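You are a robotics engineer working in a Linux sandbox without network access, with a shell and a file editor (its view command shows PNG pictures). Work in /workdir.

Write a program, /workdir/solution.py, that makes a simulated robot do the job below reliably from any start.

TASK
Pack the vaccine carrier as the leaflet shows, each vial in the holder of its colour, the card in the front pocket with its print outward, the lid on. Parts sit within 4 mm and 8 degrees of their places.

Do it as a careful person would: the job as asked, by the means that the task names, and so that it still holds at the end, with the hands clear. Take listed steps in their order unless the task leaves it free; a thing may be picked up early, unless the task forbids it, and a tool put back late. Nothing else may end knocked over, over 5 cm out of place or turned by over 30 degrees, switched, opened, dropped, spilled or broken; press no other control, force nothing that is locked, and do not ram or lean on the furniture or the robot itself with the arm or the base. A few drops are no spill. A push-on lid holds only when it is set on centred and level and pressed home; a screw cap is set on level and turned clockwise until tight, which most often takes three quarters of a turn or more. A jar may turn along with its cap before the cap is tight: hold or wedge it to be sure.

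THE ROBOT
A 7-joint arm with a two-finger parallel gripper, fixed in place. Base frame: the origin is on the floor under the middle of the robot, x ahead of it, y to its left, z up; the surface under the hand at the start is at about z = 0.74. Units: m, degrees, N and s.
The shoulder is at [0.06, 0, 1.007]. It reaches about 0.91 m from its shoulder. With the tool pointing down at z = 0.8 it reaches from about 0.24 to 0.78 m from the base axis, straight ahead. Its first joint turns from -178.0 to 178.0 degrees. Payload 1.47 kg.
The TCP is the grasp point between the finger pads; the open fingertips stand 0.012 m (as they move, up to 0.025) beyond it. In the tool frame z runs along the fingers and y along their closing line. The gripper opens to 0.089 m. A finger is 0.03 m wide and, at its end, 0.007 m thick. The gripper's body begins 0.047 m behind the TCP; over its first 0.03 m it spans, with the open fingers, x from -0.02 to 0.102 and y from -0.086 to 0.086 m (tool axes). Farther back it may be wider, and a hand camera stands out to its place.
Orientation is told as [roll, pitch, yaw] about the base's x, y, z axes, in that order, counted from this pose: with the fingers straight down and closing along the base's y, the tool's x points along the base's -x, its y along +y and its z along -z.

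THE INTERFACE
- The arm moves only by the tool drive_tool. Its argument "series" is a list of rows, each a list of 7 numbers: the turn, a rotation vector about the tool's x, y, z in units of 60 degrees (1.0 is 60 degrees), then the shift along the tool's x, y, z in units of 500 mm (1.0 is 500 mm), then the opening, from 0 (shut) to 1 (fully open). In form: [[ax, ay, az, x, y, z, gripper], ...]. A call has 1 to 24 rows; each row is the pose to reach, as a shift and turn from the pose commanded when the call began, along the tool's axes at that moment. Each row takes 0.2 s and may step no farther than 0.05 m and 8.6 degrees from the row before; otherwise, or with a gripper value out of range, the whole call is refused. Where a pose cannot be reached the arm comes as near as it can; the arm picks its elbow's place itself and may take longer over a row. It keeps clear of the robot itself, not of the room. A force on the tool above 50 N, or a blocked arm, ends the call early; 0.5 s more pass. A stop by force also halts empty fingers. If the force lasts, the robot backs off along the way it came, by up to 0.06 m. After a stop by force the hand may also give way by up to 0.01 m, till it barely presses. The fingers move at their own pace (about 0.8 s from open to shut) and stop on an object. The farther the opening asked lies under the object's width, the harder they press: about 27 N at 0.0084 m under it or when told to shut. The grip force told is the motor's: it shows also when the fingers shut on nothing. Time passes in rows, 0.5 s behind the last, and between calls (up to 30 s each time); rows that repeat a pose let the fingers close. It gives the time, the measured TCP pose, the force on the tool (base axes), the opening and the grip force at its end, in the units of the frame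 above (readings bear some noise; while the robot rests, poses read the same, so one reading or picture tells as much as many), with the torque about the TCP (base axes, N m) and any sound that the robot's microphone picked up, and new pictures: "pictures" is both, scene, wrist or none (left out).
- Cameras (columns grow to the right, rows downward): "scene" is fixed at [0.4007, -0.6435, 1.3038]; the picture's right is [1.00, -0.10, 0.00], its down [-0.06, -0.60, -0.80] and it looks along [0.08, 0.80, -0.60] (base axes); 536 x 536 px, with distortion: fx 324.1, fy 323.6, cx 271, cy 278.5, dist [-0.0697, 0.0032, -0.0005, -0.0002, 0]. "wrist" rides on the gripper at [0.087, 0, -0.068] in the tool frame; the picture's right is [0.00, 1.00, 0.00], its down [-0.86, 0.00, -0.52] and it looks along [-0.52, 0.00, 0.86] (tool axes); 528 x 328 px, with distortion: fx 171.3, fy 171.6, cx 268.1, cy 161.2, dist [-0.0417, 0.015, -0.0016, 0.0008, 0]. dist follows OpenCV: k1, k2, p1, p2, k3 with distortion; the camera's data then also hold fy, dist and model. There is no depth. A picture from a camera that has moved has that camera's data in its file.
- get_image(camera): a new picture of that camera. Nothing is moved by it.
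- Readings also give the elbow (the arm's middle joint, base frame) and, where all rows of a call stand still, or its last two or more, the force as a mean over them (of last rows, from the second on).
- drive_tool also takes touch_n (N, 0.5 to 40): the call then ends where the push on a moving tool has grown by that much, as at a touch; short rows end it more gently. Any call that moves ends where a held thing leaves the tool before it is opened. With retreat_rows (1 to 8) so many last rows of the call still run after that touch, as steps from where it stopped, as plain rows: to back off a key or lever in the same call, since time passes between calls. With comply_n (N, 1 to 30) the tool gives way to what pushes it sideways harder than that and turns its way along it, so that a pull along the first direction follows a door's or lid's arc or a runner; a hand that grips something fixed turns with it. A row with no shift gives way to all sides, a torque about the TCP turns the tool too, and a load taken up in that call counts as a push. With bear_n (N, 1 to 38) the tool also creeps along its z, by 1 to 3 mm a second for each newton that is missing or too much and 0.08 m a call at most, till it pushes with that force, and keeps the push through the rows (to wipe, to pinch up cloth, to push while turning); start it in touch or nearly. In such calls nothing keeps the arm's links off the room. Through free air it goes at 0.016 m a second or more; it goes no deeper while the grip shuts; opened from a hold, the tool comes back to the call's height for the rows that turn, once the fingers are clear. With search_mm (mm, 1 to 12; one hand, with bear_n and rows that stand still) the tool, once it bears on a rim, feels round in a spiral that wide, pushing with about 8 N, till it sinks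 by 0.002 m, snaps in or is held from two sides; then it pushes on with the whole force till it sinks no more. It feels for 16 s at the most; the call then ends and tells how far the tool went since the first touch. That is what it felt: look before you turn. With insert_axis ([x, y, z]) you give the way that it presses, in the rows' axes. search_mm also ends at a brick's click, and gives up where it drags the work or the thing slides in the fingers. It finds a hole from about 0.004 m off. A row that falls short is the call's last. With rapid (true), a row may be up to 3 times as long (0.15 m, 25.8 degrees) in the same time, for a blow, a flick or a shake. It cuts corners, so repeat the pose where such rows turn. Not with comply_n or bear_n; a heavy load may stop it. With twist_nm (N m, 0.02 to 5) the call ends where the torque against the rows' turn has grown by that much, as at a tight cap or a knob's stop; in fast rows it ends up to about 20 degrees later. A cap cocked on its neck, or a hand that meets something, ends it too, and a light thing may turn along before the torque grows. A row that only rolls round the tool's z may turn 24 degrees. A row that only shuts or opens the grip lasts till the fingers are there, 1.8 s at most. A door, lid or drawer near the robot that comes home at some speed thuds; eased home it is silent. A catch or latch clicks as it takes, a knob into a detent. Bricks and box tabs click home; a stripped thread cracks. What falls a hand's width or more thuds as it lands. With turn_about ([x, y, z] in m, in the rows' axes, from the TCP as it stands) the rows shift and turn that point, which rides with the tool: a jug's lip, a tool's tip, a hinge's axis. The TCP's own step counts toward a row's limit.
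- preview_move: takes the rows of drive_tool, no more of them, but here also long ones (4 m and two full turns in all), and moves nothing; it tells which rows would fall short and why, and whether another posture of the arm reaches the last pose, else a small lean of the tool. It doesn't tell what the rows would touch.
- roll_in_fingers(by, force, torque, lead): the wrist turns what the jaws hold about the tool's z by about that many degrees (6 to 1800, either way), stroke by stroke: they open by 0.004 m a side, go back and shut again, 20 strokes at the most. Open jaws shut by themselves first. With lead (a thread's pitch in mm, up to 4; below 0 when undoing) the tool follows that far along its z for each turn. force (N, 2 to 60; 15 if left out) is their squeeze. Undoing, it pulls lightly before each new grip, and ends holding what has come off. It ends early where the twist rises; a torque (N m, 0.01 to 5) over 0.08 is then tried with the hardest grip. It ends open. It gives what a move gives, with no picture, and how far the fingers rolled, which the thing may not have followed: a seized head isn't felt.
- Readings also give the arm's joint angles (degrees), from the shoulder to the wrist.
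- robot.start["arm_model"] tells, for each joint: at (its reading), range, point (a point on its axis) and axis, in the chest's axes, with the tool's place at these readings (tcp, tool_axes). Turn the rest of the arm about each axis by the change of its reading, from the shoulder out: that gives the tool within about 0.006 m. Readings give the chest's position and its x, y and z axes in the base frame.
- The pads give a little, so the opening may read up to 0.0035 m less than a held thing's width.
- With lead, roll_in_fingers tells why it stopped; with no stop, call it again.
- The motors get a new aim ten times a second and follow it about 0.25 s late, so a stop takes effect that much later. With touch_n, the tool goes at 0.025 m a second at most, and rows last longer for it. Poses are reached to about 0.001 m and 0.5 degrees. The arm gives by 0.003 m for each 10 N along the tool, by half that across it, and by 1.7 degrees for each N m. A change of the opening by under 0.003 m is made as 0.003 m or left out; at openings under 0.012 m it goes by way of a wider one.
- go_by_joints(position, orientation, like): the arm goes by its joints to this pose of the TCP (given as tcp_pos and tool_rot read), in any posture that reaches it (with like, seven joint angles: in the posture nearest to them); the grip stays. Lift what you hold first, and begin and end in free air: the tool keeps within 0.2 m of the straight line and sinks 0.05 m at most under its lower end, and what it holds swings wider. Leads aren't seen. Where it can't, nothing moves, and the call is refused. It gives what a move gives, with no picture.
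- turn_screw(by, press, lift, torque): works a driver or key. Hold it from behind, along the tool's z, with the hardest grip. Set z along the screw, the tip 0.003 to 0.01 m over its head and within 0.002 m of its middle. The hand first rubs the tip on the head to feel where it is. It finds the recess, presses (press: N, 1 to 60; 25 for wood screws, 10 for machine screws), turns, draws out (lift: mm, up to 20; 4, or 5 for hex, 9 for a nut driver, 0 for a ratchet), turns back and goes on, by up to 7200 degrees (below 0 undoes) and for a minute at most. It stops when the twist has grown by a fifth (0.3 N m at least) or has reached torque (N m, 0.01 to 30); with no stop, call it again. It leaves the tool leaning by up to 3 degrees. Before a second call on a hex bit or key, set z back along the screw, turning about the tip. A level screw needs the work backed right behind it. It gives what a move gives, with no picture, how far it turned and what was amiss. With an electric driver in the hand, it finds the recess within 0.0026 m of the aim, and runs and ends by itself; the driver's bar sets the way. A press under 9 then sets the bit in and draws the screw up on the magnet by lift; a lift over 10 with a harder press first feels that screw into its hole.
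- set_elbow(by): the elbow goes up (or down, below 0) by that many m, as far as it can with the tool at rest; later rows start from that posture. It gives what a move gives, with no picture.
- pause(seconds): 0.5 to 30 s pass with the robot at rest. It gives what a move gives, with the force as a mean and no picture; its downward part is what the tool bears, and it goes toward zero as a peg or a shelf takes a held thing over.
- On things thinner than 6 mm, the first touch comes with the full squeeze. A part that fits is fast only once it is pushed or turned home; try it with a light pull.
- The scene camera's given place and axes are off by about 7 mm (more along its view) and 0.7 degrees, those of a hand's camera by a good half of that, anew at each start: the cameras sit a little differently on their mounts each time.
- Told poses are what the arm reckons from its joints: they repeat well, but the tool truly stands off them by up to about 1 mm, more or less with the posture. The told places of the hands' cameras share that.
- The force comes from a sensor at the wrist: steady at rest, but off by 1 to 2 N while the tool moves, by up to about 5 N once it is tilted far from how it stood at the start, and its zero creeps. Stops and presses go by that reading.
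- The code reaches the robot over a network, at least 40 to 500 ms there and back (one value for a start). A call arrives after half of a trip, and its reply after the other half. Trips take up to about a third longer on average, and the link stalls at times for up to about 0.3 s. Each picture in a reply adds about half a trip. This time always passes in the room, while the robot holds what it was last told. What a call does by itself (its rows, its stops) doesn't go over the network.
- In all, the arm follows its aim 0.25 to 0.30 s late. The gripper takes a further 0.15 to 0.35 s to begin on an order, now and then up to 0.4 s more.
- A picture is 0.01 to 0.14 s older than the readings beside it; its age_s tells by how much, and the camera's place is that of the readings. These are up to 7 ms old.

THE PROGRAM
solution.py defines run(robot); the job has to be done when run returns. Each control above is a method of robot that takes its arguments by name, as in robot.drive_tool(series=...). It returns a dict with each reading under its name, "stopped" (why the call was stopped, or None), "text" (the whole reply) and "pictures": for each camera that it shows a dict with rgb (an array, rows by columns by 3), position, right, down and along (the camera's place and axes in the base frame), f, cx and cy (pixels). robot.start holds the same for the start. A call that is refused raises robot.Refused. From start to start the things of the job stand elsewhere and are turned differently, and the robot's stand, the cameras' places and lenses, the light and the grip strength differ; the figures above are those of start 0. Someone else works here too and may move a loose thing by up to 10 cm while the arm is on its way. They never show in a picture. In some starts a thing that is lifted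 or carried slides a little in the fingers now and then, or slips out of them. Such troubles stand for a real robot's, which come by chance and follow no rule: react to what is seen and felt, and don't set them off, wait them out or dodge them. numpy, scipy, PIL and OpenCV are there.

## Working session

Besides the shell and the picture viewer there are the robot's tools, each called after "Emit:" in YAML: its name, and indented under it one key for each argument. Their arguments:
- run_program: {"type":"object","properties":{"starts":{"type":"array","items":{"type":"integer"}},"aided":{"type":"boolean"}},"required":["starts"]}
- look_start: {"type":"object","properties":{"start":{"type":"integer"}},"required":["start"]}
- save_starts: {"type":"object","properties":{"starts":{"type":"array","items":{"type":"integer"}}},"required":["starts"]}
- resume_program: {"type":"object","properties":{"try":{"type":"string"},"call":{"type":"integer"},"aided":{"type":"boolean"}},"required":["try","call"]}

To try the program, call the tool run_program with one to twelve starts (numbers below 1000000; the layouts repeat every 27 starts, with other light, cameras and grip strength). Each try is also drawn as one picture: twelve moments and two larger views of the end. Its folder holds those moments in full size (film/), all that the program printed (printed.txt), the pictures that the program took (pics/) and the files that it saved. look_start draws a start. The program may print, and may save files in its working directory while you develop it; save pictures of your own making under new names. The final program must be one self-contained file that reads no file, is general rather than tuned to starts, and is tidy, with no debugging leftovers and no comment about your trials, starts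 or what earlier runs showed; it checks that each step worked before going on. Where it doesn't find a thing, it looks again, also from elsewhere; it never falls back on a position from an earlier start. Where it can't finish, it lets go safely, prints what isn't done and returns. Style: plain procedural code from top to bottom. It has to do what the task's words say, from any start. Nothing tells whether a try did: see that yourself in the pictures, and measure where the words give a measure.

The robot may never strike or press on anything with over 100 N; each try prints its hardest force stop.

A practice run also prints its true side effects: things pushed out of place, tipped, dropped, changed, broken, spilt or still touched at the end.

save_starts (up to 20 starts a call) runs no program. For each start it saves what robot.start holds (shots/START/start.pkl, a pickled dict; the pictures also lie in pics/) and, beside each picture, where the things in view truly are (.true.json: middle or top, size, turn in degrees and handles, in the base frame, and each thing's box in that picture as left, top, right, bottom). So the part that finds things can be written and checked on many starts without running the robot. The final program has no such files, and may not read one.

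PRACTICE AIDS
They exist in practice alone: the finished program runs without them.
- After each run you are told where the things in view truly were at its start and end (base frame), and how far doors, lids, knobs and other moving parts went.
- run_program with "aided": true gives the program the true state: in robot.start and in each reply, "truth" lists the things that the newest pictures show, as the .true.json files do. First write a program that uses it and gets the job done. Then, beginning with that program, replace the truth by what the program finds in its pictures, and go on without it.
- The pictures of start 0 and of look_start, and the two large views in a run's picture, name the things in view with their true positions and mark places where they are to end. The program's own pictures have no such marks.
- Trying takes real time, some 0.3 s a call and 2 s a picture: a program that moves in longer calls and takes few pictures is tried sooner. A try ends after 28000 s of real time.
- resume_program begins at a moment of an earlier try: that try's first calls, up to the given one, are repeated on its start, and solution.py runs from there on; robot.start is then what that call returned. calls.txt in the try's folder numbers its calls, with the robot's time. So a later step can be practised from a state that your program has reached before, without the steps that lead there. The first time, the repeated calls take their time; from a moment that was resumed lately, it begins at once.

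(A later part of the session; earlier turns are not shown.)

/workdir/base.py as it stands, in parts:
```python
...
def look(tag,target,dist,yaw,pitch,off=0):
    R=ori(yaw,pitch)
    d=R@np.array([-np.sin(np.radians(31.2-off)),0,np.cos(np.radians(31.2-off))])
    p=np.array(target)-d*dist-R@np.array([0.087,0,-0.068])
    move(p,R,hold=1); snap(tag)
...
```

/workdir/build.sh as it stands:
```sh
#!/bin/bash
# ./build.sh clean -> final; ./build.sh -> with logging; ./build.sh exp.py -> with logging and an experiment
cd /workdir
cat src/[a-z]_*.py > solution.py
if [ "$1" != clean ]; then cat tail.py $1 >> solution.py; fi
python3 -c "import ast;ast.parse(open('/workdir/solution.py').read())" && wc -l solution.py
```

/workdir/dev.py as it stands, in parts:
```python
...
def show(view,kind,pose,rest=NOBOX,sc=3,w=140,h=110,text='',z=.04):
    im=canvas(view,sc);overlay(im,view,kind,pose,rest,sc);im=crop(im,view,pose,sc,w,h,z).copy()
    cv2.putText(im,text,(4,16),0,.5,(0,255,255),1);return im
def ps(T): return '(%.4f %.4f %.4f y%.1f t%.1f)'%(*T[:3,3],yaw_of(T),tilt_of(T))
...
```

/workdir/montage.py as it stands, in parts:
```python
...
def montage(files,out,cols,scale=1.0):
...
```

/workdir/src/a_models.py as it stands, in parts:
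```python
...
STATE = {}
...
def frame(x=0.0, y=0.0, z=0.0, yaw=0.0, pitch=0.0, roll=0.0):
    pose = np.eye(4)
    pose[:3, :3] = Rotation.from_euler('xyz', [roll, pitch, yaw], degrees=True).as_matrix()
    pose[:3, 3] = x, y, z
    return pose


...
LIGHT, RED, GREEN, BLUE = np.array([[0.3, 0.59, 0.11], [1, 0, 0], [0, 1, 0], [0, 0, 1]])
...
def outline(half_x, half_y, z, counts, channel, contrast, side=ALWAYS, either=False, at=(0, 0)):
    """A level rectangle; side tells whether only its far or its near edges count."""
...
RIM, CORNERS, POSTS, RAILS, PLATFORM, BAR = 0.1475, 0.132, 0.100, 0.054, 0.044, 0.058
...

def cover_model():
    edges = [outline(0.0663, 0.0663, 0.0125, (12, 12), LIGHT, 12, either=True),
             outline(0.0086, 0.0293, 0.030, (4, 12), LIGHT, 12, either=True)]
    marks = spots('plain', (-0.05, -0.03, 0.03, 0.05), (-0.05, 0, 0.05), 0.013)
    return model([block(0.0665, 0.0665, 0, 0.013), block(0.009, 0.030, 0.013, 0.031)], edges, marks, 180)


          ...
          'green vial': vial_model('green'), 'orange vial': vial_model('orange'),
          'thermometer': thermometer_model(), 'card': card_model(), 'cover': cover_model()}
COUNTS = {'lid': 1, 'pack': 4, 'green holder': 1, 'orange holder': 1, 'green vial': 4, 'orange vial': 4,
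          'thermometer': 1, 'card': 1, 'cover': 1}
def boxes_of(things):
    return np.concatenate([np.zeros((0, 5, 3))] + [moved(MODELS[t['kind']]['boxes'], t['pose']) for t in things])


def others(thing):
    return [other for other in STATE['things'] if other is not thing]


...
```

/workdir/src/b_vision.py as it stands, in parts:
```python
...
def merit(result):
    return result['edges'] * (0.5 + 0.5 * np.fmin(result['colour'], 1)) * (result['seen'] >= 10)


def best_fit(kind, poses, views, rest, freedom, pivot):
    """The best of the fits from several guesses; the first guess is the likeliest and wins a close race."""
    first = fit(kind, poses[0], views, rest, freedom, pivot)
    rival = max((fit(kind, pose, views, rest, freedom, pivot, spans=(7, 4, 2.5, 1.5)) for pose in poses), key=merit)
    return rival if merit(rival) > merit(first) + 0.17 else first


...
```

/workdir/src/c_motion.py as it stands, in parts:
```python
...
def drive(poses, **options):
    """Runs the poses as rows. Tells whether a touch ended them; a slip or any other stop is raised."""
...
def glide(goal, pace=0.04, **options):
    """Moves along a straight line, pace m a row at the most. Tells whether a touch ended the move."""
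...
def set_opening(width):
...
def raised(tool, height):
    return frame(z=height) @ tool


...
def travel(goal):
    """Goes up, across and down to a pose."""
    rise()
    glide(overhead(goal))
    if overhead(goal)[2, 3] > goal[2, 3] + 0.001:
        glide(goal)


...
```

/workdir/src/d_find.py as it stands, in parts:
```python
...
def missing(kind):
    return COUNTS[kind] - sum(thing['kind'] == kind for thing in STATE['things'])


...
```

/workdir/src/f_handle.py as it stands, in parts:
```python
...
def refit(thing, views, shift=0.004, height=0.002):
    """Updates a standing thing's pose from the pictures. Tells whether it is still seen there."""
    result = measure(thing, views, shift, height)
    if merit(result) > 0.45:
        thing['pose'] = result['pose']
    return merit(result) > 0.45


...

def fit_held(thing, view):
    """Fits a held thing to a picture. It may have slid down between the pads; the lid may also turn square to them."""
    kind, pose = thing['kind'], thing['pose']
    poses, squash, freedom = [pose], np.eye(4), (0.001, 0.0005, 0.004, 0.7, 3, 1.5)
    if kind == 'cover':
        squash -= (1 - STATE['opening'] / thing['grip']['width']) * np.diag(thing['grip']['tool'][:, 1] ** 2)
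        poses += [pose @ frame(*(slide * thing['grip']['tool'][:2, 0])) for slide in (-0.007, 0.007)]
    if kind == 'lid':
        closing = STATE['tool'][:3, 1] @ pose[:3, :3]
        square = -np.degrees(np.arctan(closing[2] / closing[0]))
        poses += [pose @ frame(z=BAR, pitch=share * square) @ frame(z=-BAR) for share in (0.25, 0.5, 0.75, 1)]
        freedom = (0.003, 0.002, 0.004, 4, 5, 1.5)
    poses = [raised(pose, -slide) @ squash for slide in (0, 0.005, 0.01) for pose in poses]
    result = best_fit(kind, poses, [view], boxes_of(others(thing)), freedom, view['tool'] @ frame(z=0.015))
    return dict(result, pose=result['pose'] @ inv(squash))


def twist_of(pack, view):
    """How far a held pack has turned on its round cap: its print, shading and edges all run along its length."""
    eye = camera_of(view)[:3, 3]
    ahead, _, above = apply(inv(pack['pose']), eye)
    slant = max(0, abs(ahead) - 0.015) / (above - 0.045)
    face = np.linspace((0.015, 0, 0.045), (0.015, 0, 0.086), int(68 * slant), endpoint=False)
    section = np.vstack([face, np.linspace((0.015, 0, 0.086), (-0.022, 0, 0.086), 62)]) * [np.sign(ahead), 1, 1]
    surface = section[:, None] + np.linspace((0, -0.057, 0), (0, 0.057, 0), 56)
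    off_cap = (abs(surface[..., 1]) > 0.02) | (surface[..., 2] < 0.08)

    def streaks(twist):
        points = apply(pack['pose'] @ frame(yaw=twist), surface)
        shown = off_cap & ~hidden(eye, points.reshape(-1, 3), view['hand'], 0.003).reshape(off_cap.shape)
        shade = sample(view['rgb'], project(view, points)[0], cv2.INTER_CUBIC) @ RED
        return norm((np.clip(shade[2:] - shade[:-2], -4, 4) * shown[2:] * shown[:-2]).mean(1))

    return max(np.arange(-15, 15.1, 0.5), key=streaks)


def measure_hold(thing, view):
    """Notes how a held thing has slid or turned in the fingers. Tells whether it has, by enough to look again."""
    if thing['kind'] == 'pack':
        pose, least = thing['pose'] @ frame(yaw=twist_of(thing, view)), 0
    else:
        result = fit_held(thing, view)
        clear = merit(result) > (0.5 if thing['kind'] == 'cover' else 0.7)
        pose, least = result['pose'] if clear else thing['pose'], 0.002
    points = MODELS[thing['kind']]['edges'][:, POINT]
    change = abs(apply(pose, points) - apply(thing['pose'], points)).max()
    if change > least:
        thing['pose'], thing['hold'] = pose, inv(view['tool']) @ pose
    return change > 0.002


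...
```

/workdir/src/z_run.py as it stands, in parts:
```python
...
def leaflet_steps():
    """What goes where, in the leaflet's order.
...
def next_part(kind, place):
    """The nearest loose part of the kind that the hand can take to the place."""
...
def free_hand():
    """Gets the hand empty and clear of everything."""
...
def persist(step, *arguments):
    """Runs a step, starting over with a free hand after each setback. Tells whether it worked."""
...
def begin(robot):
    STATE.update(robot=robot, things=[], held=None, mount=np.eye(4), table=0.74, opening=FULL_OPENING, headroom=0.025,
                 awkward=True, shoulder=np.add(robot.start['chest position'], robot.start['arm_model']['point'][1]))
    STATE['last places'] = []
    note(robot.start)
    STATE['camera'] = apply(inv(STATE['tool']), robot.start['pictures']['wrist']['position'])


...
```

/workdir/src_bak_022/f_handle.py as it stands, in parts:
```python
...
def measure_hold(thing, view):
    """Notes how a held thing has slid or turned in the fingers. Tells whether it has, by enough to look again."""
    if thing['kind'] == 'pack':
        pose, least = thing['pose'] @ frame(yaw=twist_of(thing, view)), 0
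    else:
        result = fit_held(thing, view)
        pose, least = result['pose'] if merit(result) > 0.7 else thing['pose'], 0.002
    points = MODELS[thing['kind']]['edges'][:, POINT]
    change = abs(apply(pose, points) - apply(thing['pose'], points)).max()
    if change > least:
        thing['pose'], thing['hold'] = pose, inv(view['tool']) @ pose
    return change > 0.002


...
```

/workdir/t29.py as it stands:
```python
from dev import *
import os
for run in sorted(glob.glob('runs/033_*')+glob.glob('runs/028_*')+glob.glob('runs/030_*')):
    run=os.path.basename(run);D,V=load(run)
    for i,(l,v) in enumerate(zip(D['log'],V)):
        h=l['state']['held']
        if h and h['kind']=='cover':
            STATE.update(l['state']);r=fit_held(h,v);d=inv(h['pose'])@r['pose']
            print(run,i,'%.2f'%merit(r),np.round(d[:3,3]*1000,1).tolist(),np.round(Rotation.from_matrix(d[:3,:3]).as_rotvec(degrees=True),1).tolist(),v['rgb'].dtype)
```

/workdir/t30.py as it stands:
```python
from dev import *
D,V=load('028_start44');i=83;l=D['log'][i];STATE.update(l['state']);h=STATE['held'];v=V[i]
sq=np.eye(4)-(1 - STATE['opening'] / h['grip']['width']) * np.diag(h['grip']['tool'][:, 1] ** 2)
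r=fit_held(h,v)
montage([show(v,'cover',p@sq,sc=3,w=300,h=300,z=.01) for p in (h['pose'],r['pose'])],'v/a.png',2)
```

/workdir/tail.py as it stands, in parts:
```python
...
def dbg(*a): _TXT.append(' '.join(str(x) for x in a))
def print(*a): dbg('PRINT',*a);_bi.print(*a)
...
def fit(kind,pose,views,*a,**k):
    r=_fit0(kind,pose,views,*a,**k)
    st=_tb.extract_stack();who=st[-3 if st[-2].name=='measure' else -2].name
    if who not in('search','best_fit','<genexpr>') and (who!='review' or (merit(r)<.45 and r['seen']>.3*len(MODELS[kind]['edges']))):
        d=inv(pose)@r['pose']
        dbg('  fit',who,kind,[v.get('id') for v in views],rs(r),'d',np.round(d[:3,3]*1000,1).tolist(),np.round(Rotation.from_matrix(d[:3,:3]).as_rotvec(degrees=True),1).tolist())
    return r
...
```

View /workdir/v/a.png

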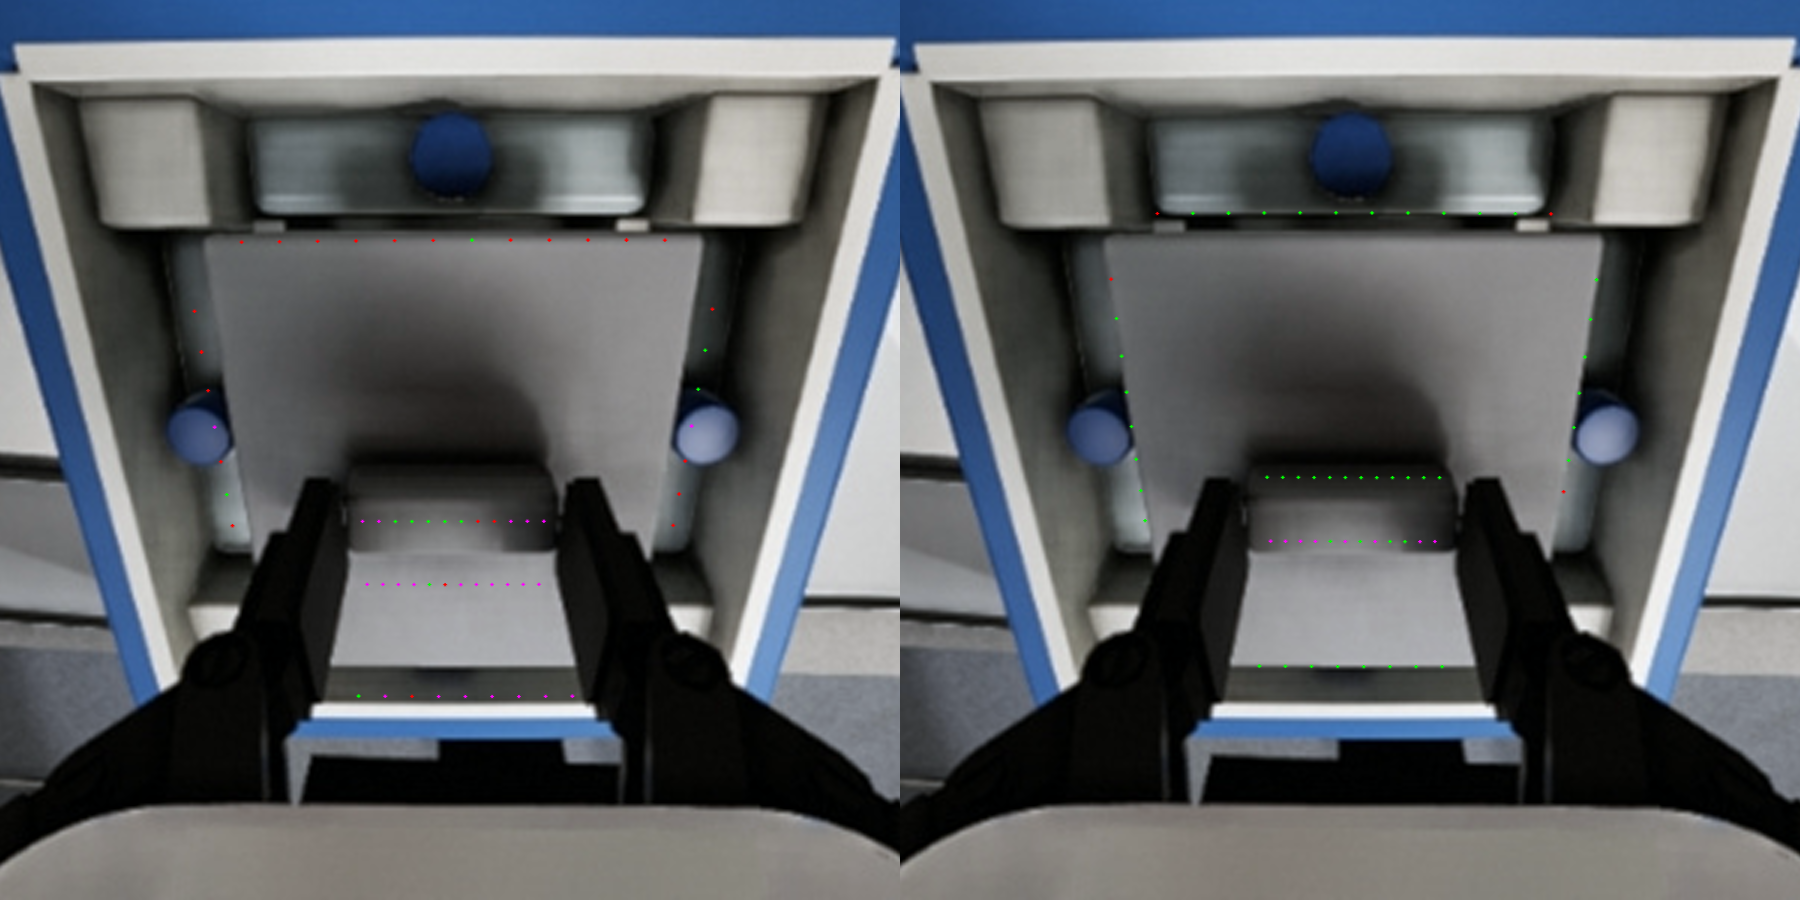

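```bash
cd /workdir && cat >> t30.py <<'E'
ims=[]
for z in (0,.005,.008,.01,.012,.015):
  for sp in ((3,2,1.5),(7,4,2.5,1.5)):
    p=raised(h['pose'],-z)@sq
    r=fit('cover',p,[v],boxes_of(others(h)),(0.001, 0.0005, 0.004, 0.7, 3, 1.5),v['tool']@frame(z=.015),spans=sp)
    d=inv(h['pose'])@r['pose']@inv(sq)
    print(z,sp,'%.2f %.2f'%(r['edges'],r['colour']),np.round(d[:3,3]*1000,1).tolist(),np.round(Rotation.from_matrix(d[:3,:3]).as_rotvec(degrees=True),1).tolist())
    if z==.01 and len(sp)==3: ims+=[show(v,'cover',q,sc=3,w=300,h=300,z=.01) for q in (p,r['pose'])]
montage(ims,'v/a.png',2)
print([t for t in l['truth'] if 'cover' in t['name']],ps(h['pose']))
E
python t30.py; grep -h "TRUTH cover" runs/028*/dbg.txt runs/03[23]*/dbg.txt
```

```text
0 (3, 2, 1.5) 0.52 0.88 [0.2, 1.0, 1.2] [0.4, 1.4, -0.1]
0 (7, 4, 2.5, 1.5) 0.56 0.88 [-0.2, -0.7, -3.2] [0.1, 5.7, -1.2]
0.005 (3, 2, 1.5) 0.75 0.88 [-0.5, 0.1, -6.8] [0.1, 2.5, -0.1]
0.005 (7, 4, 2.5, 1.5) 0.63 0.88 [1.3, 0.2, -9.2] [0.5, -1.0, -1.0]
0.008 (3, 2, 1.5) 0.76 0.88 [0.3, -0.0, -10.0] [-0.0, -1.0, -0.0]
0.008 (7, 4, 2.5, 1.5) 0.63 0.88 [1.2, 0.2, -9.3] [0.5, -1.0, -1.1]
0.01 (3, 2, 1.5) 0.75 0.88 [0.3, -0.1, -10.1] [-0.1, -1.0, -0.0]
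0.01 (7, 4, 2.5, 1.5) 0.61 0.88 [1.1, 0.2, -9.4] [0.5, -1.0, -1.1]
0.012 (3, 2, 1.5) 0.76 0.88 [0.2, -0.1, -10.2] [-0.1, -1.0, -0.0]
0.012 (7, 4, 2.5, 1.5) 0.61 0.88 [1.0, 0.3, -9.5] [0.5, -1.0, -1.1]
0.015 (3, 2, 1.5) 0.75 0.88 [0.4, 1.0, -11.7] [1.0, 0.8, -1.1]
0.015 (7, 4, 2.5, 1.5) 0.59 0.88 [1.0, 0.3, -9.6] [0.5, -1.0, -1.1]
[{'name': 'foam cover', 'centre': [0.604, 0.097, 0.907], 'size': [0.134, 0.134, 0.032], 'yaw': -88.0, 'tilt': 1, 'foot_top_z': [0.89, 0.923]}] (0.6044 0.0967 0.9018 y2.4 t0.3)
  TRUTH cover foam cover tool-frame diff [0.2, -0.5, -0.1] tilt 0 w 0.0528
  TRUTH cover foam cover tool-frame diff [-0.2, -0.2, 0.4] tilt 0 w 0.0526
  TRUTH cover foam cover tool-frame diff [0.6, -0.2, 0.1] tilt 0 w 0.0515
  TRUTH cover foam cover tool-frame diff [0.4, 0.6, 4.2] tilt 0 w 0.0515
  TRUTH cover foam cover tool-frame diff [-2.2, -0.3, 10.1] tilt 1 w 0.0528
  TRUTH cover foam cover tool-frame diff [0.1, -0.2, 1.5] tilt 0 w 0.0527
  TRUTH cover foam cover tool-frame diff [0.5, 0.4, 1.6] tilt 0 w 0.0524
  TRUTH cover foam cover tool-frame diff [-0.9, 0.9, 1.3] tilt 0 w 0.0527
```

View /workdir/v/a.png

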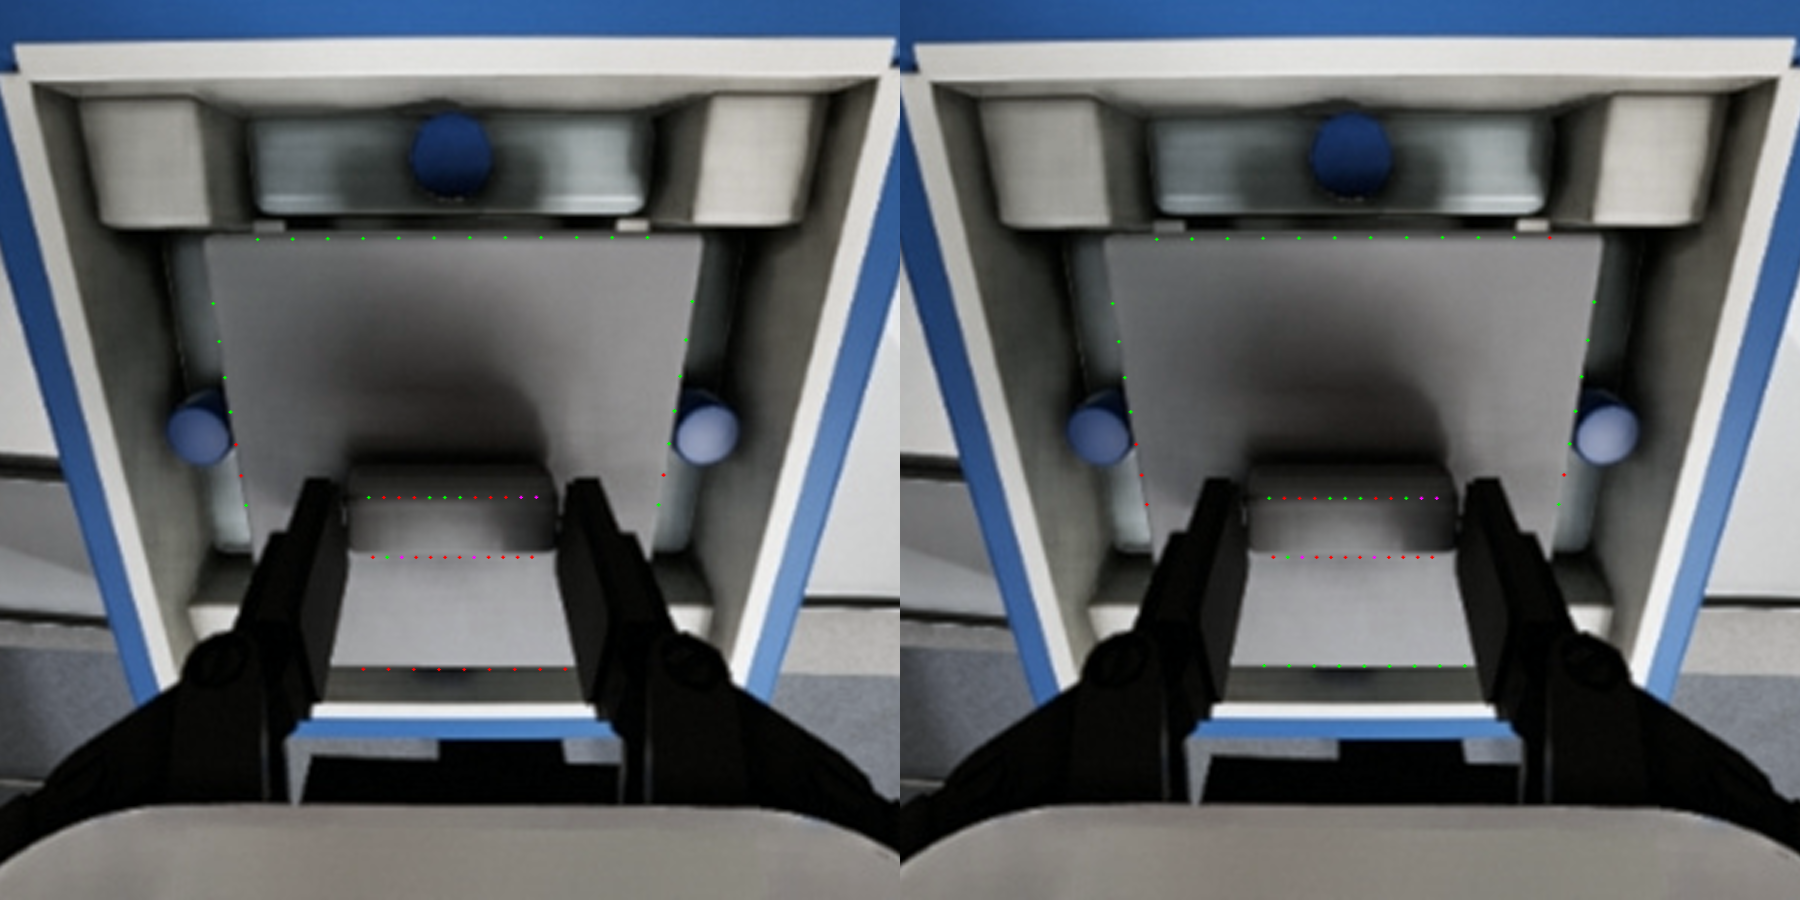

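```bash
cd /workdir && python - <<'E'
p='src/a_models.py';s=open(p).read()
s=s.replace('''def cover_model():
    edges = [outline(0.0663, 0.0663, 0.0125, (12, 12), LIGHT, 12, either=True),
             outline(0.0086, 0.0293, 0.030, (4, 12), LIGHT, 12, either=True)]
''','''def cover_model(held):
    """The foam cover; while it is held, its tab lies in the fingers' shade."""
    edges = [outline(0.0663, 0.0663, 0.0125, (12, 12), LIGHT, 12, either=True)]
    if not held:
        edges.append(outline(0.0086, 0.0293, 0.030, (4, 12), LIGHT, 12, either=True))
''')
s=s.replace("'cover': cover_model()}","'cover': cover_model(False), 'held cover': cover_model(True)}")
open(p,'w').write(s)
p='src/f_handle.py';s=open(p).read()
old=s[s.index("def fit_held"):s.index("def twist_of")]
new='''def fit_held(thing, view):
    """Fits a held thing to a picture. It may have slid between the pads; the lid may also turn square to them."""
    kind, pose = thing['kind'], thing['pose']
    poses, slides = [pose], [(0, 0, 0), (0, 0, -0.005), (0, 0, -0.01)]
    squash, freedom = np.eye(4), (0.001, 0.0005, 0.004, 0.7, 3, 1.5)
    if kind == 'cover':
        kind = 'held cover'
        squash -= (1 - STATE['opening'] / thing['grip']['width']) * np.diag(thing['grip']['tool'][:, 1] ** 2)
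        slides += [slide * STATE['tool'][:2, 0] for slide in (-0.007, 0.007)]
    if kind == 'lid':
        closing = STATE['tool'][:3, 1] @ pose[:3, :3]
        square = -np.degrees(np.arctan(closing[2] / closing[0]))
        poses += [pose @ frame(z=BAR, pitch=share * square) @ frame(z=-BAR) for share in (0.25, 0.5, 0.75, 1)]
        freedom = (0.003, 0.002, 0.004, 4, 5, 1.5)
    poses = [frame(*slide) @ pose @ squash for slide in slides for pose in poses]
    result = best_fit(kind, poses, [view], boxes_of(others(thing)), freedom, view['tool'] @ frame(z=0.015))
    return dict(result, pose=result['pose'] @ inv(squash))


'''
s=s.replace(old,new)
s=s.replace("""        clear = merit(result) > (0.5 if thing['kind'] == 'cover' else 0.7)
        pose, least = result['pose'] if clear else thing['pose'], 0.002
""","""        pose, least = result['pose'] if merit(result) > 0.7 else thing['pose'], 0.002
""")
open(p,'w').write(s)
E
sed -i "s/glob.glob('runs\/030_\*')/glob.glob('runs\/032_*')/" t29.py; python t29.py
```

```text
028_start134 111 0.91 [1.5, -0.3, 0.3] [-0.0, -0.4, -0.2] float32
028_start30 84 0.97 [0.4, -0.2, 1.1] [-0.2, -0.4, -0.0] float32
028_start31 80 0.86 [0.6, -0.2, 0.5] [-0.1, -0.1, 0.2] float32
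028_start32 81 0.83 [-0.3, 0.2, -0.3] [0.0, -0.5, -0.0] float32
028_start33 90 0.97 [0.3, -0.1, -8.2] [0.0, 1.6, -0.5] float32
028_start33 91 0.77 [0.5, -0.1, -2.6] [-0.0, 0.7, -0.1] float32
028_start35 85 0.88 [-0.4, 0.6, -0.9] [0.2, 0.2, -0.1] float32
028_start39 85 0.97 [0.8, 0.2, 0.5] [0.1, -0.3, -0.0] float32
028_start41 87 0.83 [4.4, 1.4, -0.8] [0.8, 0.1, -0.1] float32
028_start44 83 0.91 [5.0, 0.0, -8.3] [0.2, 1.9, -0.3] float32
032_start134 35 0.91 [0.6, -0.3, -1.1] [-0.1, 0.4, 0.1] float32
032_start134 36 0.94 [0.1, -0.0, 0.2] [0.0, -0.1, 0.1] float32
032_start134 40 0.80 [0.6, 0.4, 0.8] [-0.1, -1.2, -0.1] float32
032_start134 41 1.00 [0.0, -0.0, 0.1] [-0.1, 0.1, 0.1] float32
032_start33 39 0.94 [-0.6, -0.1, -0.9] [-0.1, 0.9, 0.0] float32
033_start54 81 0.88 [0.6, 0.1, 0.4] [0.1, -0.4, 0.2] float32
033_start55 80 0.91 [0.2, -0.3, -0.5] [-0.4, -0.1, 0.2] float32
033_start56 80 0.91 [0.3, -0.3, 1.3] [-0.2, -0.7, -0.0] float32
033_start63 80 0.80 [0.7, -0.0, -0.4] [-0.1, 0.3, 0.0] float32
033_start64 82 0.94 [0.4, -0.3, 1.2] [-0.1, -0.7, -0.0] float32
033_start65 80 0.97 [0.2, 0.2, -0.4] [0.2, 0.3, -0.0] float32
033_start67 81 0.80 [-0.2, -0.1, -0.5] [0.1, 3.0, 0.1] float32
033_start69 81 0.94 [0.4, 0.3, -0.2] [0.0, -0.3, -0.5] float32
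033_start70 80 0.80 [0.5, -0.0, -0.7] [-0.0, 0.2, -0.1] float32
033_start72 81 0.78 [0.1, 0.3, -0.9] [0.0, -0.3, -0.1] float32
033_start73 80 0.86 [7.4, -0.2, 1.7] [-0.1, -0.5, -0.4] float32
033_start73 86 0.88 [-0.7, 0.0, -1.1] [-0.2, -0.3, -0.1] float32
```

```bash
cd /workdir && cat > exp10.py <<'E'


def experiment(robot):
    begin(robot);persist(find_carrier);persist(survey)
    print('missing',{k:missing(k) for k in COUNTS if missing(k)})
    kind,place=leaflet_steps()[-3];pl=dict(place,base=STATE['carrier'])
    t=next_part(kind,pl);out=[]
    def step(tag,poses):
        drive(poses);r=STATE['reply'];out.append('%s%s %.1f/%.1f'%(tag,'!' if r['stopped'] else '',r['width']*1000,r['gripper_force']));return bool(r['stopped'])
    for k in range(12):
        ws=((.0528,),(.0624,.0592,.056,.0528),(.0608,.0568,.0528))[k%3]
        try:
            free_hand();out.clear();g=t['grip']
            set_opening(.074);travel(raised(t['pose']@g['tool'],.035));v=look()
            if not refit(t,[v],.008): dbg('LOST');break
            t['pose'][2,3]=STATE['table']+.004
            tool=t['pose']@g['tool'];glide(tool,.004)
            for w in ws:
                STATE['opening']=w;step('c',[tool]*(3 if len(ws)==1 else 6))
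            calm=0
            for i in range(10):
                calm=0 if step('r',[tool]*8) else calm+1
                if calm==2: break
            step('L',[raised(tool,.003+.004*i) for i in range(1,4)]+[raised(tool,.015)]*10)
            step('D',[raised(tool,z) for z in (.01,.005,.002,.001,.001)])
            dbg('RES',len(ws),' '.join(out))
            set_opening(.074);glide(raised(tool,.035))
        except RuntimeError as e: print('failed',ws,e)
    free_hand()
E
./build.sh exp10.py
```

```text
1365 solution.py
```

Emit:
run_program:
  starts: [73,134,33,1058,1031,1004]
  aided: true

```text
start 73: the program ran to its end; ended at 158 s after 71 calls; force stops 0; side effects: none; picture: runs/037_start73/film.png
truly, at the start (base frame, m): vaccine carrier middle [0.679, 0.044, 0.814], turned -88.0 degrees; coolant pack middle [0.572, -0.185, 0.799], turned -90.0 degrees; coolant pack middle [0.634, -0.185, 0.799], turned -90.0 degrees; coolant pack middle [0.696, -0.185, 0.799], turned -90.0 degrees; coolant pack middle [0.758, -0.185, 0.799], turned -90.0 degrees; green vial holder middle [0.591, 0.439, 0.758], turned -89.0 degrees; green-capped vial middle [0.535, 0.49, 0.767], turned -119.0 degrees; green-capped vial middle [0.537, 0.379, 0.767], turned -94.0 degrees; green-capped vial middle [0.537, 0.342, 0.767], turned -69.0 degrees; green-capped vial middle [0.538, 0.268, 0.767], turned -44.0 degrees; orange vial holder middle [0.593, 0.283, 0.758], turned -89.0 degrees; orange-capped vial middle [0.536, 0.453, 0.767], turned -119.0 degrees; orange-capped vial middle [0.536, 0.416, 0.767], turned -94.0 degrees; orange-capped vial middle [0.538, 0.305, 0.767], turned -69.0 degrees; orange-capped vial middle [0.539, 0.231, 0.767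], turned -44.0 degrees; carrier thermometer middle [0.613, -0.377, 0.769], turned -117.0 degrees
truly, at the end (base frame, m): vaccine carrier middle [0.679, 0.044, 0.814], turned -88.0 degrees; coolant pack middle [0.572, -0.185, 0.799], turned -90.0 degrees; coolant pack middle [0.634, -0.185, 0.799], turned -90.0 degrees; coolant pack middle [0.696, -0.185, 0.799], turned -90.0 degrees; coolant pack middle [0.758, -0.185, 0.799], turned -90.0 degrees; carrier thermometer middle [0.613, -0.377, 0.769], turned -117.0 degrees; foam cover middle [0.729, -0.346, 0.76], turned -90.0 degrees; record card middle [0.565, -0.365, 0.799], turned -90.0 degrees; carrier lid middle [0.77, 0.34, 0.773], turned -90.0 degrees; coolant tray middle [0.665, -0.265, 0.757], turned -90.0 degrees; teal pyjama top middle [0.69, -0.564, 0.771], its own corners (two of the hem, then the upper outer ends) [[0.62, -0.567, 0.741], [0.681, -0.566, 0.742], [0.72, -0.661, 0.741], [0.633, -0.484, 0.745]], the middle of its top edge [0.774, -0.563, 0.743], 19% lying open
missing {}
END cpu 7 time 157.5 calls 71 pics 13

start 134: the program ran to its end; ended at 88 s after 41 calls; force stops 0; side effects: none; picture: runs/037_start134/film.png
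truly, at the start (base frame, m): vaccine carrier middle [0.721, 0.1, 0.814], turned -90.0 degrees; coolant pack middle [0.572, -0.135, 0.799], turned -90.0 degrees; coolant pack middle [0.634, -0.135, 0.799], turned -90.0 degrees; coolant pack middle [0.696, -0.135, 0.799], turned -90.0 degrees; coolant pack middle [0.758, -0.135, 0.799], turned -90.0 degrees; green vial holder middle [0.589, 0.523, 0.758], turned -94.0 degrees; green-capped vial middle [0.538, 0.578, 0.767], turned -124.0 degrees; green-capped vial middle [0.531, 0.467, 0.767], turned -99.0 degrees; green-capped vial middle [0.528, 0.431, 0.767], turned -74.0 degrees; green-capped vial middle [0.523, 0.357, 0.767], turned -49.0 degrees; orange vial holder middle [0.579, 0.367, 0.758], turned -94.0 degrees; orange-capped vial middle [0.535, 0.541, 0.767], turned -124.0 degrees; orange-capped vial middle [0.533, 0.504, 0.767], turned -99.0 degrees; orange-capped vial middle [0.526, 0.394, 0.767], turned -74.0 degrees; orange-capped vial middle [0.521, 0.32, 0.767], turned -49.0 degrees; carrier thermometer middle [0.5, -0.266, 0.765], turned -41.0 degrees
truly, at the end (base frame, m): vaccine carrier middle [0.721, 0.1, 0.814], turned -90.0 degrees; coolant pack middle [0.572, -0.135, 0.799], turned -90.0 degrees; coolant pack middle [0.634, -0.135, 0.799], turned -90.0 degrees; coolant pack middle [0.696, -0.135, 0.799], turned -90.0 degrees; coolant pack middle [0.758, -0.135, 0.799], turned -90.0 degrees; green vial holder middle [0.589, 0.523, 0.758], turned -94.0 degrees; green-capped vial middle [0.538, 0.578, 0.767], turned -124.0 degrees; green-capped vial middle [0.531, 0.467, 0.767], turned -99.0 degrees; green-capped vial middle [0.528, 0.431, 0.767], turned -74.0 degrees; green-capped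 vial middle [0.523, 0.357, 0.767], turned -49.0 degrees; orange vial holder middle [0.579, 0.367, 0.758], turned -94.0 degrees; orange-capped vial middle [0.535, 0.541, 0.767], turned -124.0 degrees; orange-capped vial middle [0.533, 0.504, 0.767], turned -99.0 degrees; orange-capped vial middle [0.526, 0.394, 0.767], turned -74.0 degrees; orange-capped vial middle [0.521, 0.32, 0.767], turned -49.0 degrees; carrier thermometer middle [0.5, -0.266, 0.765], turned -41.0 degrees
missing {}
END cpu 6 time 88.3 calls 41 pics 12

start 33: the program ran to its end; ended at 374 s after 190 calls; force stops 0; side effects: none; picture: runs/037_start33/film.png
truly, at the start (base frame, m): vaccine carrier middle [0.607, 0.241, 0.814], turned -91.0 degrees; coolant pack middle [0.472, 0.015, 0.799], turned -90.0 degrees; coolant pack middle [0.534, 0.015, 0.799], turned -90.0 degrees; coolant pack middle [0.596, 0.015, 0.799], turned -90.0 degrees; coolant pack middle [0.658, 0.015, 0.799], turned -90.0 degrees; green vial holder middle [0.482, 0.638, 0.758], turned -90.0 degrees; green-capped vial middle [0.427, 0.69, 0.767], turned -120.0 degrees; green-capped vial middle [0.427, 0.579, 0.767], turned -95.0 degrees; green-capped vial middle [0.427, 0.542, 0.767], turned -70.0 degrees; green-capped vial middle [0.427, 0.468, 0.767], turned -45.0 degrees; orange vial holder middle [0.482, 0.482, 0.758], turned -90.0 degrees; orange-capped vial middle [0.427, 0.653, 0.767], turned -120.0 degrees; orange-capped vial middle [0.427, 0.616, 0.767], turned -95.0 degrees; orange-capped vial middle [0.427, 0.505, 0.767], turned -70.0 degrees; orange-capped vial middle [0.427, 0.431, 0.767], turned -45.0 degrees; carrier thermometer middle [0.524, -0.107, 0.769], turned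 77.0 degrees
truly, at the end (base frame, m): vaccine carrier middle [0.607, 0.241, 0.814], turned -91.0 degrees; coolant pack middle [0.472, 0.015, 0.799], turned -90.0 degrees; coolant pack middle [0.534, 0.015, 0.799], turned -90.0 degrees; coolant pack middle [0.596, 0.015, 0.799], turned -90.0 degrees; coolant pack middle [0.658, 0.015, 0.799], turned -90.0 degrees; green vial holder middle [0.482, 0.638, 0.758], turned -90.0 degrees; green-capped vial middle [0.427, 0.69, 0.767], turned -120.0 degrees; green-capped vial middle [0.427, 0.579, 0.767], turned -95.0 degrees; green-capped vial middle [0.427, 0.542, 0.767], turned -70.0 degrees; green-capped vial middle [0.427, 0.468, 0.767], turned -45.0 degrees; orange vial holder middle [0.482, 0.482, 0.758], turned -90.0 degrees; orange-capped vial middle [0.427, 0.653, 0.767], turned -120.0 degrees; orange-capped vial middle [0.427, 0.616, 0.767], turned -95.0 degrees; orange-capped vial middle [0.427, 0.505, 0.767], turned -70.0 degrees; orange-capped vial middle [0.427, 0.431, 0.767], turned -45.0 degrees; carrier thermometer middle [0.524, -0.107, 0.769], turned 77.0 degrees
missing {}
END cpu 7 time 374.4 calls 190 pics 21

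start 1058: the program ran to its end; ended at 119 s after 57 calls; force stops 0; side effects: none; picture: runs/037_start1058/film.png
truly, at the start (base frame, m): vaccine carrier middle [0.655, 0.05, 0.814], turned -90.0 degrees; coolant pack middle [0.522, -0.185, 0.799], turned -90.0 degrees; coolant pack middle [0.584, -0.185, 0.799], turned -90.0 degrees; coolant pack middle [0.646, -0.185, 0.799], turned -90.0 degrees; coolant pack middle [0.708, -0.185, 0.799], turned -90.0 degrees; green vial holder middle [0.541, 0.457, 0.758], turned -94.0 degrees; green-capped vial middle [0.49, 0.513, 0.767], turned -124.0 degrees; green-capped vial middle [0.482, 0.403, 0.767], turned -99.0 degrees; green-capped vial middle [0.48, 0.366, 0.767], turned -74.0 degrees; green-capped vial middle [0.474, 0.292, 0.767], turned -49.0 degrees; orange vial holder middle [0.53, 0.302, 0.758], turned -94.0 degrees; orange-capped vial middle [0.487, 0.476, 0.767], turned -124.0 degrees; orange-capped vial middle [0.485, 0.439, 0.767], turned -99.0 degrees; orange-capped vial middle [0.477, 0.329, 0.767], turned -74.0 degrees; orange-capped vial middle [0.472, 0.255, 0.767], turned -49.0 degrees; carrier thermometer middle [0.448, -0.068, 0.765], turned -85.0 degrees
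truly, at the end (base frame, m): vaccine carrier middle [0.655, 0.05, 0.814], turned -90.0 degrees; coolant pack middle [0.522, -0.185, 0.799], turned -90.0 degrees; coolant pack middle [0.584, -0.185, 0.799], turned -90.0 degrees; coolant pack middle [0.646, -0.185, 0.799], turned -90.0 degrees; coolant pack middle [0.708, -0.185, 0.799], turned -90.0 degrees; carrier thermometer middle [0.448, -0.068, 0.765], turned -85.0 degrees; foam cover middle [0.613, -0.332, 0.76], turned -89.0 degrees; record card middle [0.515, -0.365, 0.799], turned -90.0 degrees; carrier lid middle [0.72, 0.34, 0.773], turned -90.0 degrees; coolant tray middle [0.615, -0.265, 0.757], turned -90.0 degrees; teal pyjama top middle [0.64, -0.564, 0.771], its own corners (two of the hem, then the upper outer ends) [[0.57, -0.567, 0.741], [0.631, -0.566, 0.742], [0.67, -0.661, 0.741], [0.583, -0.484, 0.745]], the middle of its top edge [0.724, -0.563, 0.743], 19% lying open
missing {}
END cpu 6 time 118.7 calls 57 pics 13

start 1031: the program ran to its end; ended at 325 s after 164 calls; force stops 0; side effects: none; picture: runs/037_start1031/film.png
truly, at the start (base frame, m): vaccine carrier middle [0.655, 0.05, 0.814], turned -90.0 degrees; coolant pack middle [0.522, -0.185, 0.799], turned -90.0 degrees; coolant pack middle [0.584, -0.185, 0.799], turned -90.0 degrees; coolant pack middle [0.646, -0.185, 0.799], turned -90.0 degrees; coolant pack middle [0.708, -0.185, 0.799], turned -90.0 degrees; green vial holder middle [0.541, 0.457, 0.758], turned -94.0 degrees; green-capped vial middle [0.49, 0.513, 0.767], turned -124.0 degrees; green-capped vial middle [0.482, 0.403, 0.767], turned -99.0 degrees; green-capped vial middle [0.48, 0.366, 0.767], turned -74.0 degrees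; green-capped vial middle [0.474, 0.292, 0.767], turned -49.0 degrees; orange vial holder middle [0.53, 0.302, 0.758], turned -94.0 degrees; orange-capped vial middle [0.487, 0.476, 0.767], turned -124.0 degrees; orange-capped vial middle [0.485, 0.439, 0.767], turned -99.0 degrees; orange-capped vial middle [0.477, 0.329, 0.767], turned -74.0 degrees; orange-capped vial middle [0.472, 0.255, 0.767], turned -49.0 degrees; carrier thermometer middle [0.448, -0.068, 0.765], turned -85.0 degrees
truly, at the end (base frame, m): vaccine carrier middle [0.655, 0.05, 0.814], turned -90.0 degrees; coolant pack middle [0.522, -0.185, 0.799], turned -90.0 degrees; coolant pack middle [0.584, -0.185, 0.799], turned -90.0 degrees; coolant pack middle [0.646, -0.185, 0.799], turned -90.0 degrees; coolant pack middle [0.708, -0.185, 0.799], turned -90.0 degrees; green vial holder middle [0.541, 0.457, 0.758], turned -94.0 degrees; green-capped vial middle [0.49, 0.513, 0.767], turned -124.0 degrees; orange-capped vial middle [0.487, 0.476, 0.767], turned -124.0 degrees; carrier thermometer middle [0.448, -0.068, 0.765], turned -85.0 degrees; foam cover middle [0.609, -0.337, 0.76], turned -92.0 degrees; record card middle [0.515, -0.365, 0.799], turned -90.0 degrees; carrier lid middle [0.72, 0.34, 0.773], turned -90.0 degrees; coolant tray middle [0.615, -0.265, 0.757], turned -90.0 degrees; teal pyjama top middle [0.64, -0.564, 0.771], its own corners (two of the hem, then the upper outer ends) [[0.57, -0.567, 0.741], [0.631, -0.566, 0.742], [0.67, -0.661, 0.741], [0.583, -0.484, 0.745]], the middle of its top edge [0.724, -0.563, 0.743], 19% lying open
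missing {}
END cpu 7 time 325.3 calls 164 pics 20

start 1004: the program ran to its end; ended at 201 s after 101 calls; force stops 0; side effects: none; picture: runs/037_start1004/film.png
truly, at the start (base frame, m): vaccine carrier middle [0.655, 0.05, 0.814], turned -90.0 degrees; coolant pack middle [0.522, -0.185, 0.799], turned -90.0 degrees; coolant pack middle [0.584, -0.185, 0.799], turned -90.0 degrees; coolant pack middle [0.646, -0.185, 0.799], turned -90.0 degrees; coolant pack middle [0.708, -0.185, 0.799], turned -90.0 degrees; green vial holder middle [0.541, 0.457, 0.758], turned -94.0 degrees; green-capped vial middle [0.49, 0.513, 0.767], turned -124.0 degrees; green-capped vial middle [0.482, 0.403, 0.767], turned -99.0 degrees; green-capped vial middle [0.48, 0.366, 0.767], turned -74.0 degrees; green-capped vial middle [0.474, 0.292, 0.767], turned -49.0 degrees; orange vial holder middle [0.53, 0.302, 0.758], turned -94.0 degrees; orange-capped vial middle [0.487, 0.476, 0.767], turned -124.0 degrees; orange-capped vial middle [0.485, 0.439, 0.767], turned -99.0 degrees; orange-capped vial middle [0.477, 0.329, 0.767], turned -74.0 degrees; orange-capped vial middle [0.472, 0.255, 0.767], turned -49.0 degrees; carrier thermometer middle [0.448, -0.068, 0.765], turned -85.0 degrees
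truly, at the end (base frame, m): vaccine carrier middle [0.655, 0.05, 0.814], turned -90.0 degrees; coolant pack middle [0.522, -0.185, 0.799], turned -90.0 degrees; coolant pack middle [0.584, -0.185, 0.799], turned -90.0 degrees; coolant pack middle [0.646, -0.185, 0.799], turned -90.0 degrees; coolant pack middle [0.708, -0.185, 0.799], turned -90.0 degrees; green vial holder middle [0.541, 0.457, 0.758], turned -94.0 degrees; carrier thermometer middle [0.448, -0.068, 0.765], turned -85.0 degrees; foam cover middle [0.614, -0.346, 0.76], turned -91.0 degrees; record card middle [0.515, -0.365, 0.799], turned -90.0 degrees; carrier lid middle [0.72, 0.34, 0.773], turned -90.0 degrees; coolant tray middle [0.615, -0.265, 0.757], turned -90.0 degrees; teal pyjama top middle [0.64, -0.564, 0.771], its own corners (two of the hem, then the upper outer ends) [[0.57, -0.567, 0.741], [0.631, -0.566, 0.742], [0.67, -0.661, 0.741], [0.583, -0.484, 0.745]], the middle of its top edge [0.724, -0.563, 0.743], 19% lying open
missing {}
END cpu 7 time 201.2 calls 101 pics 16
```

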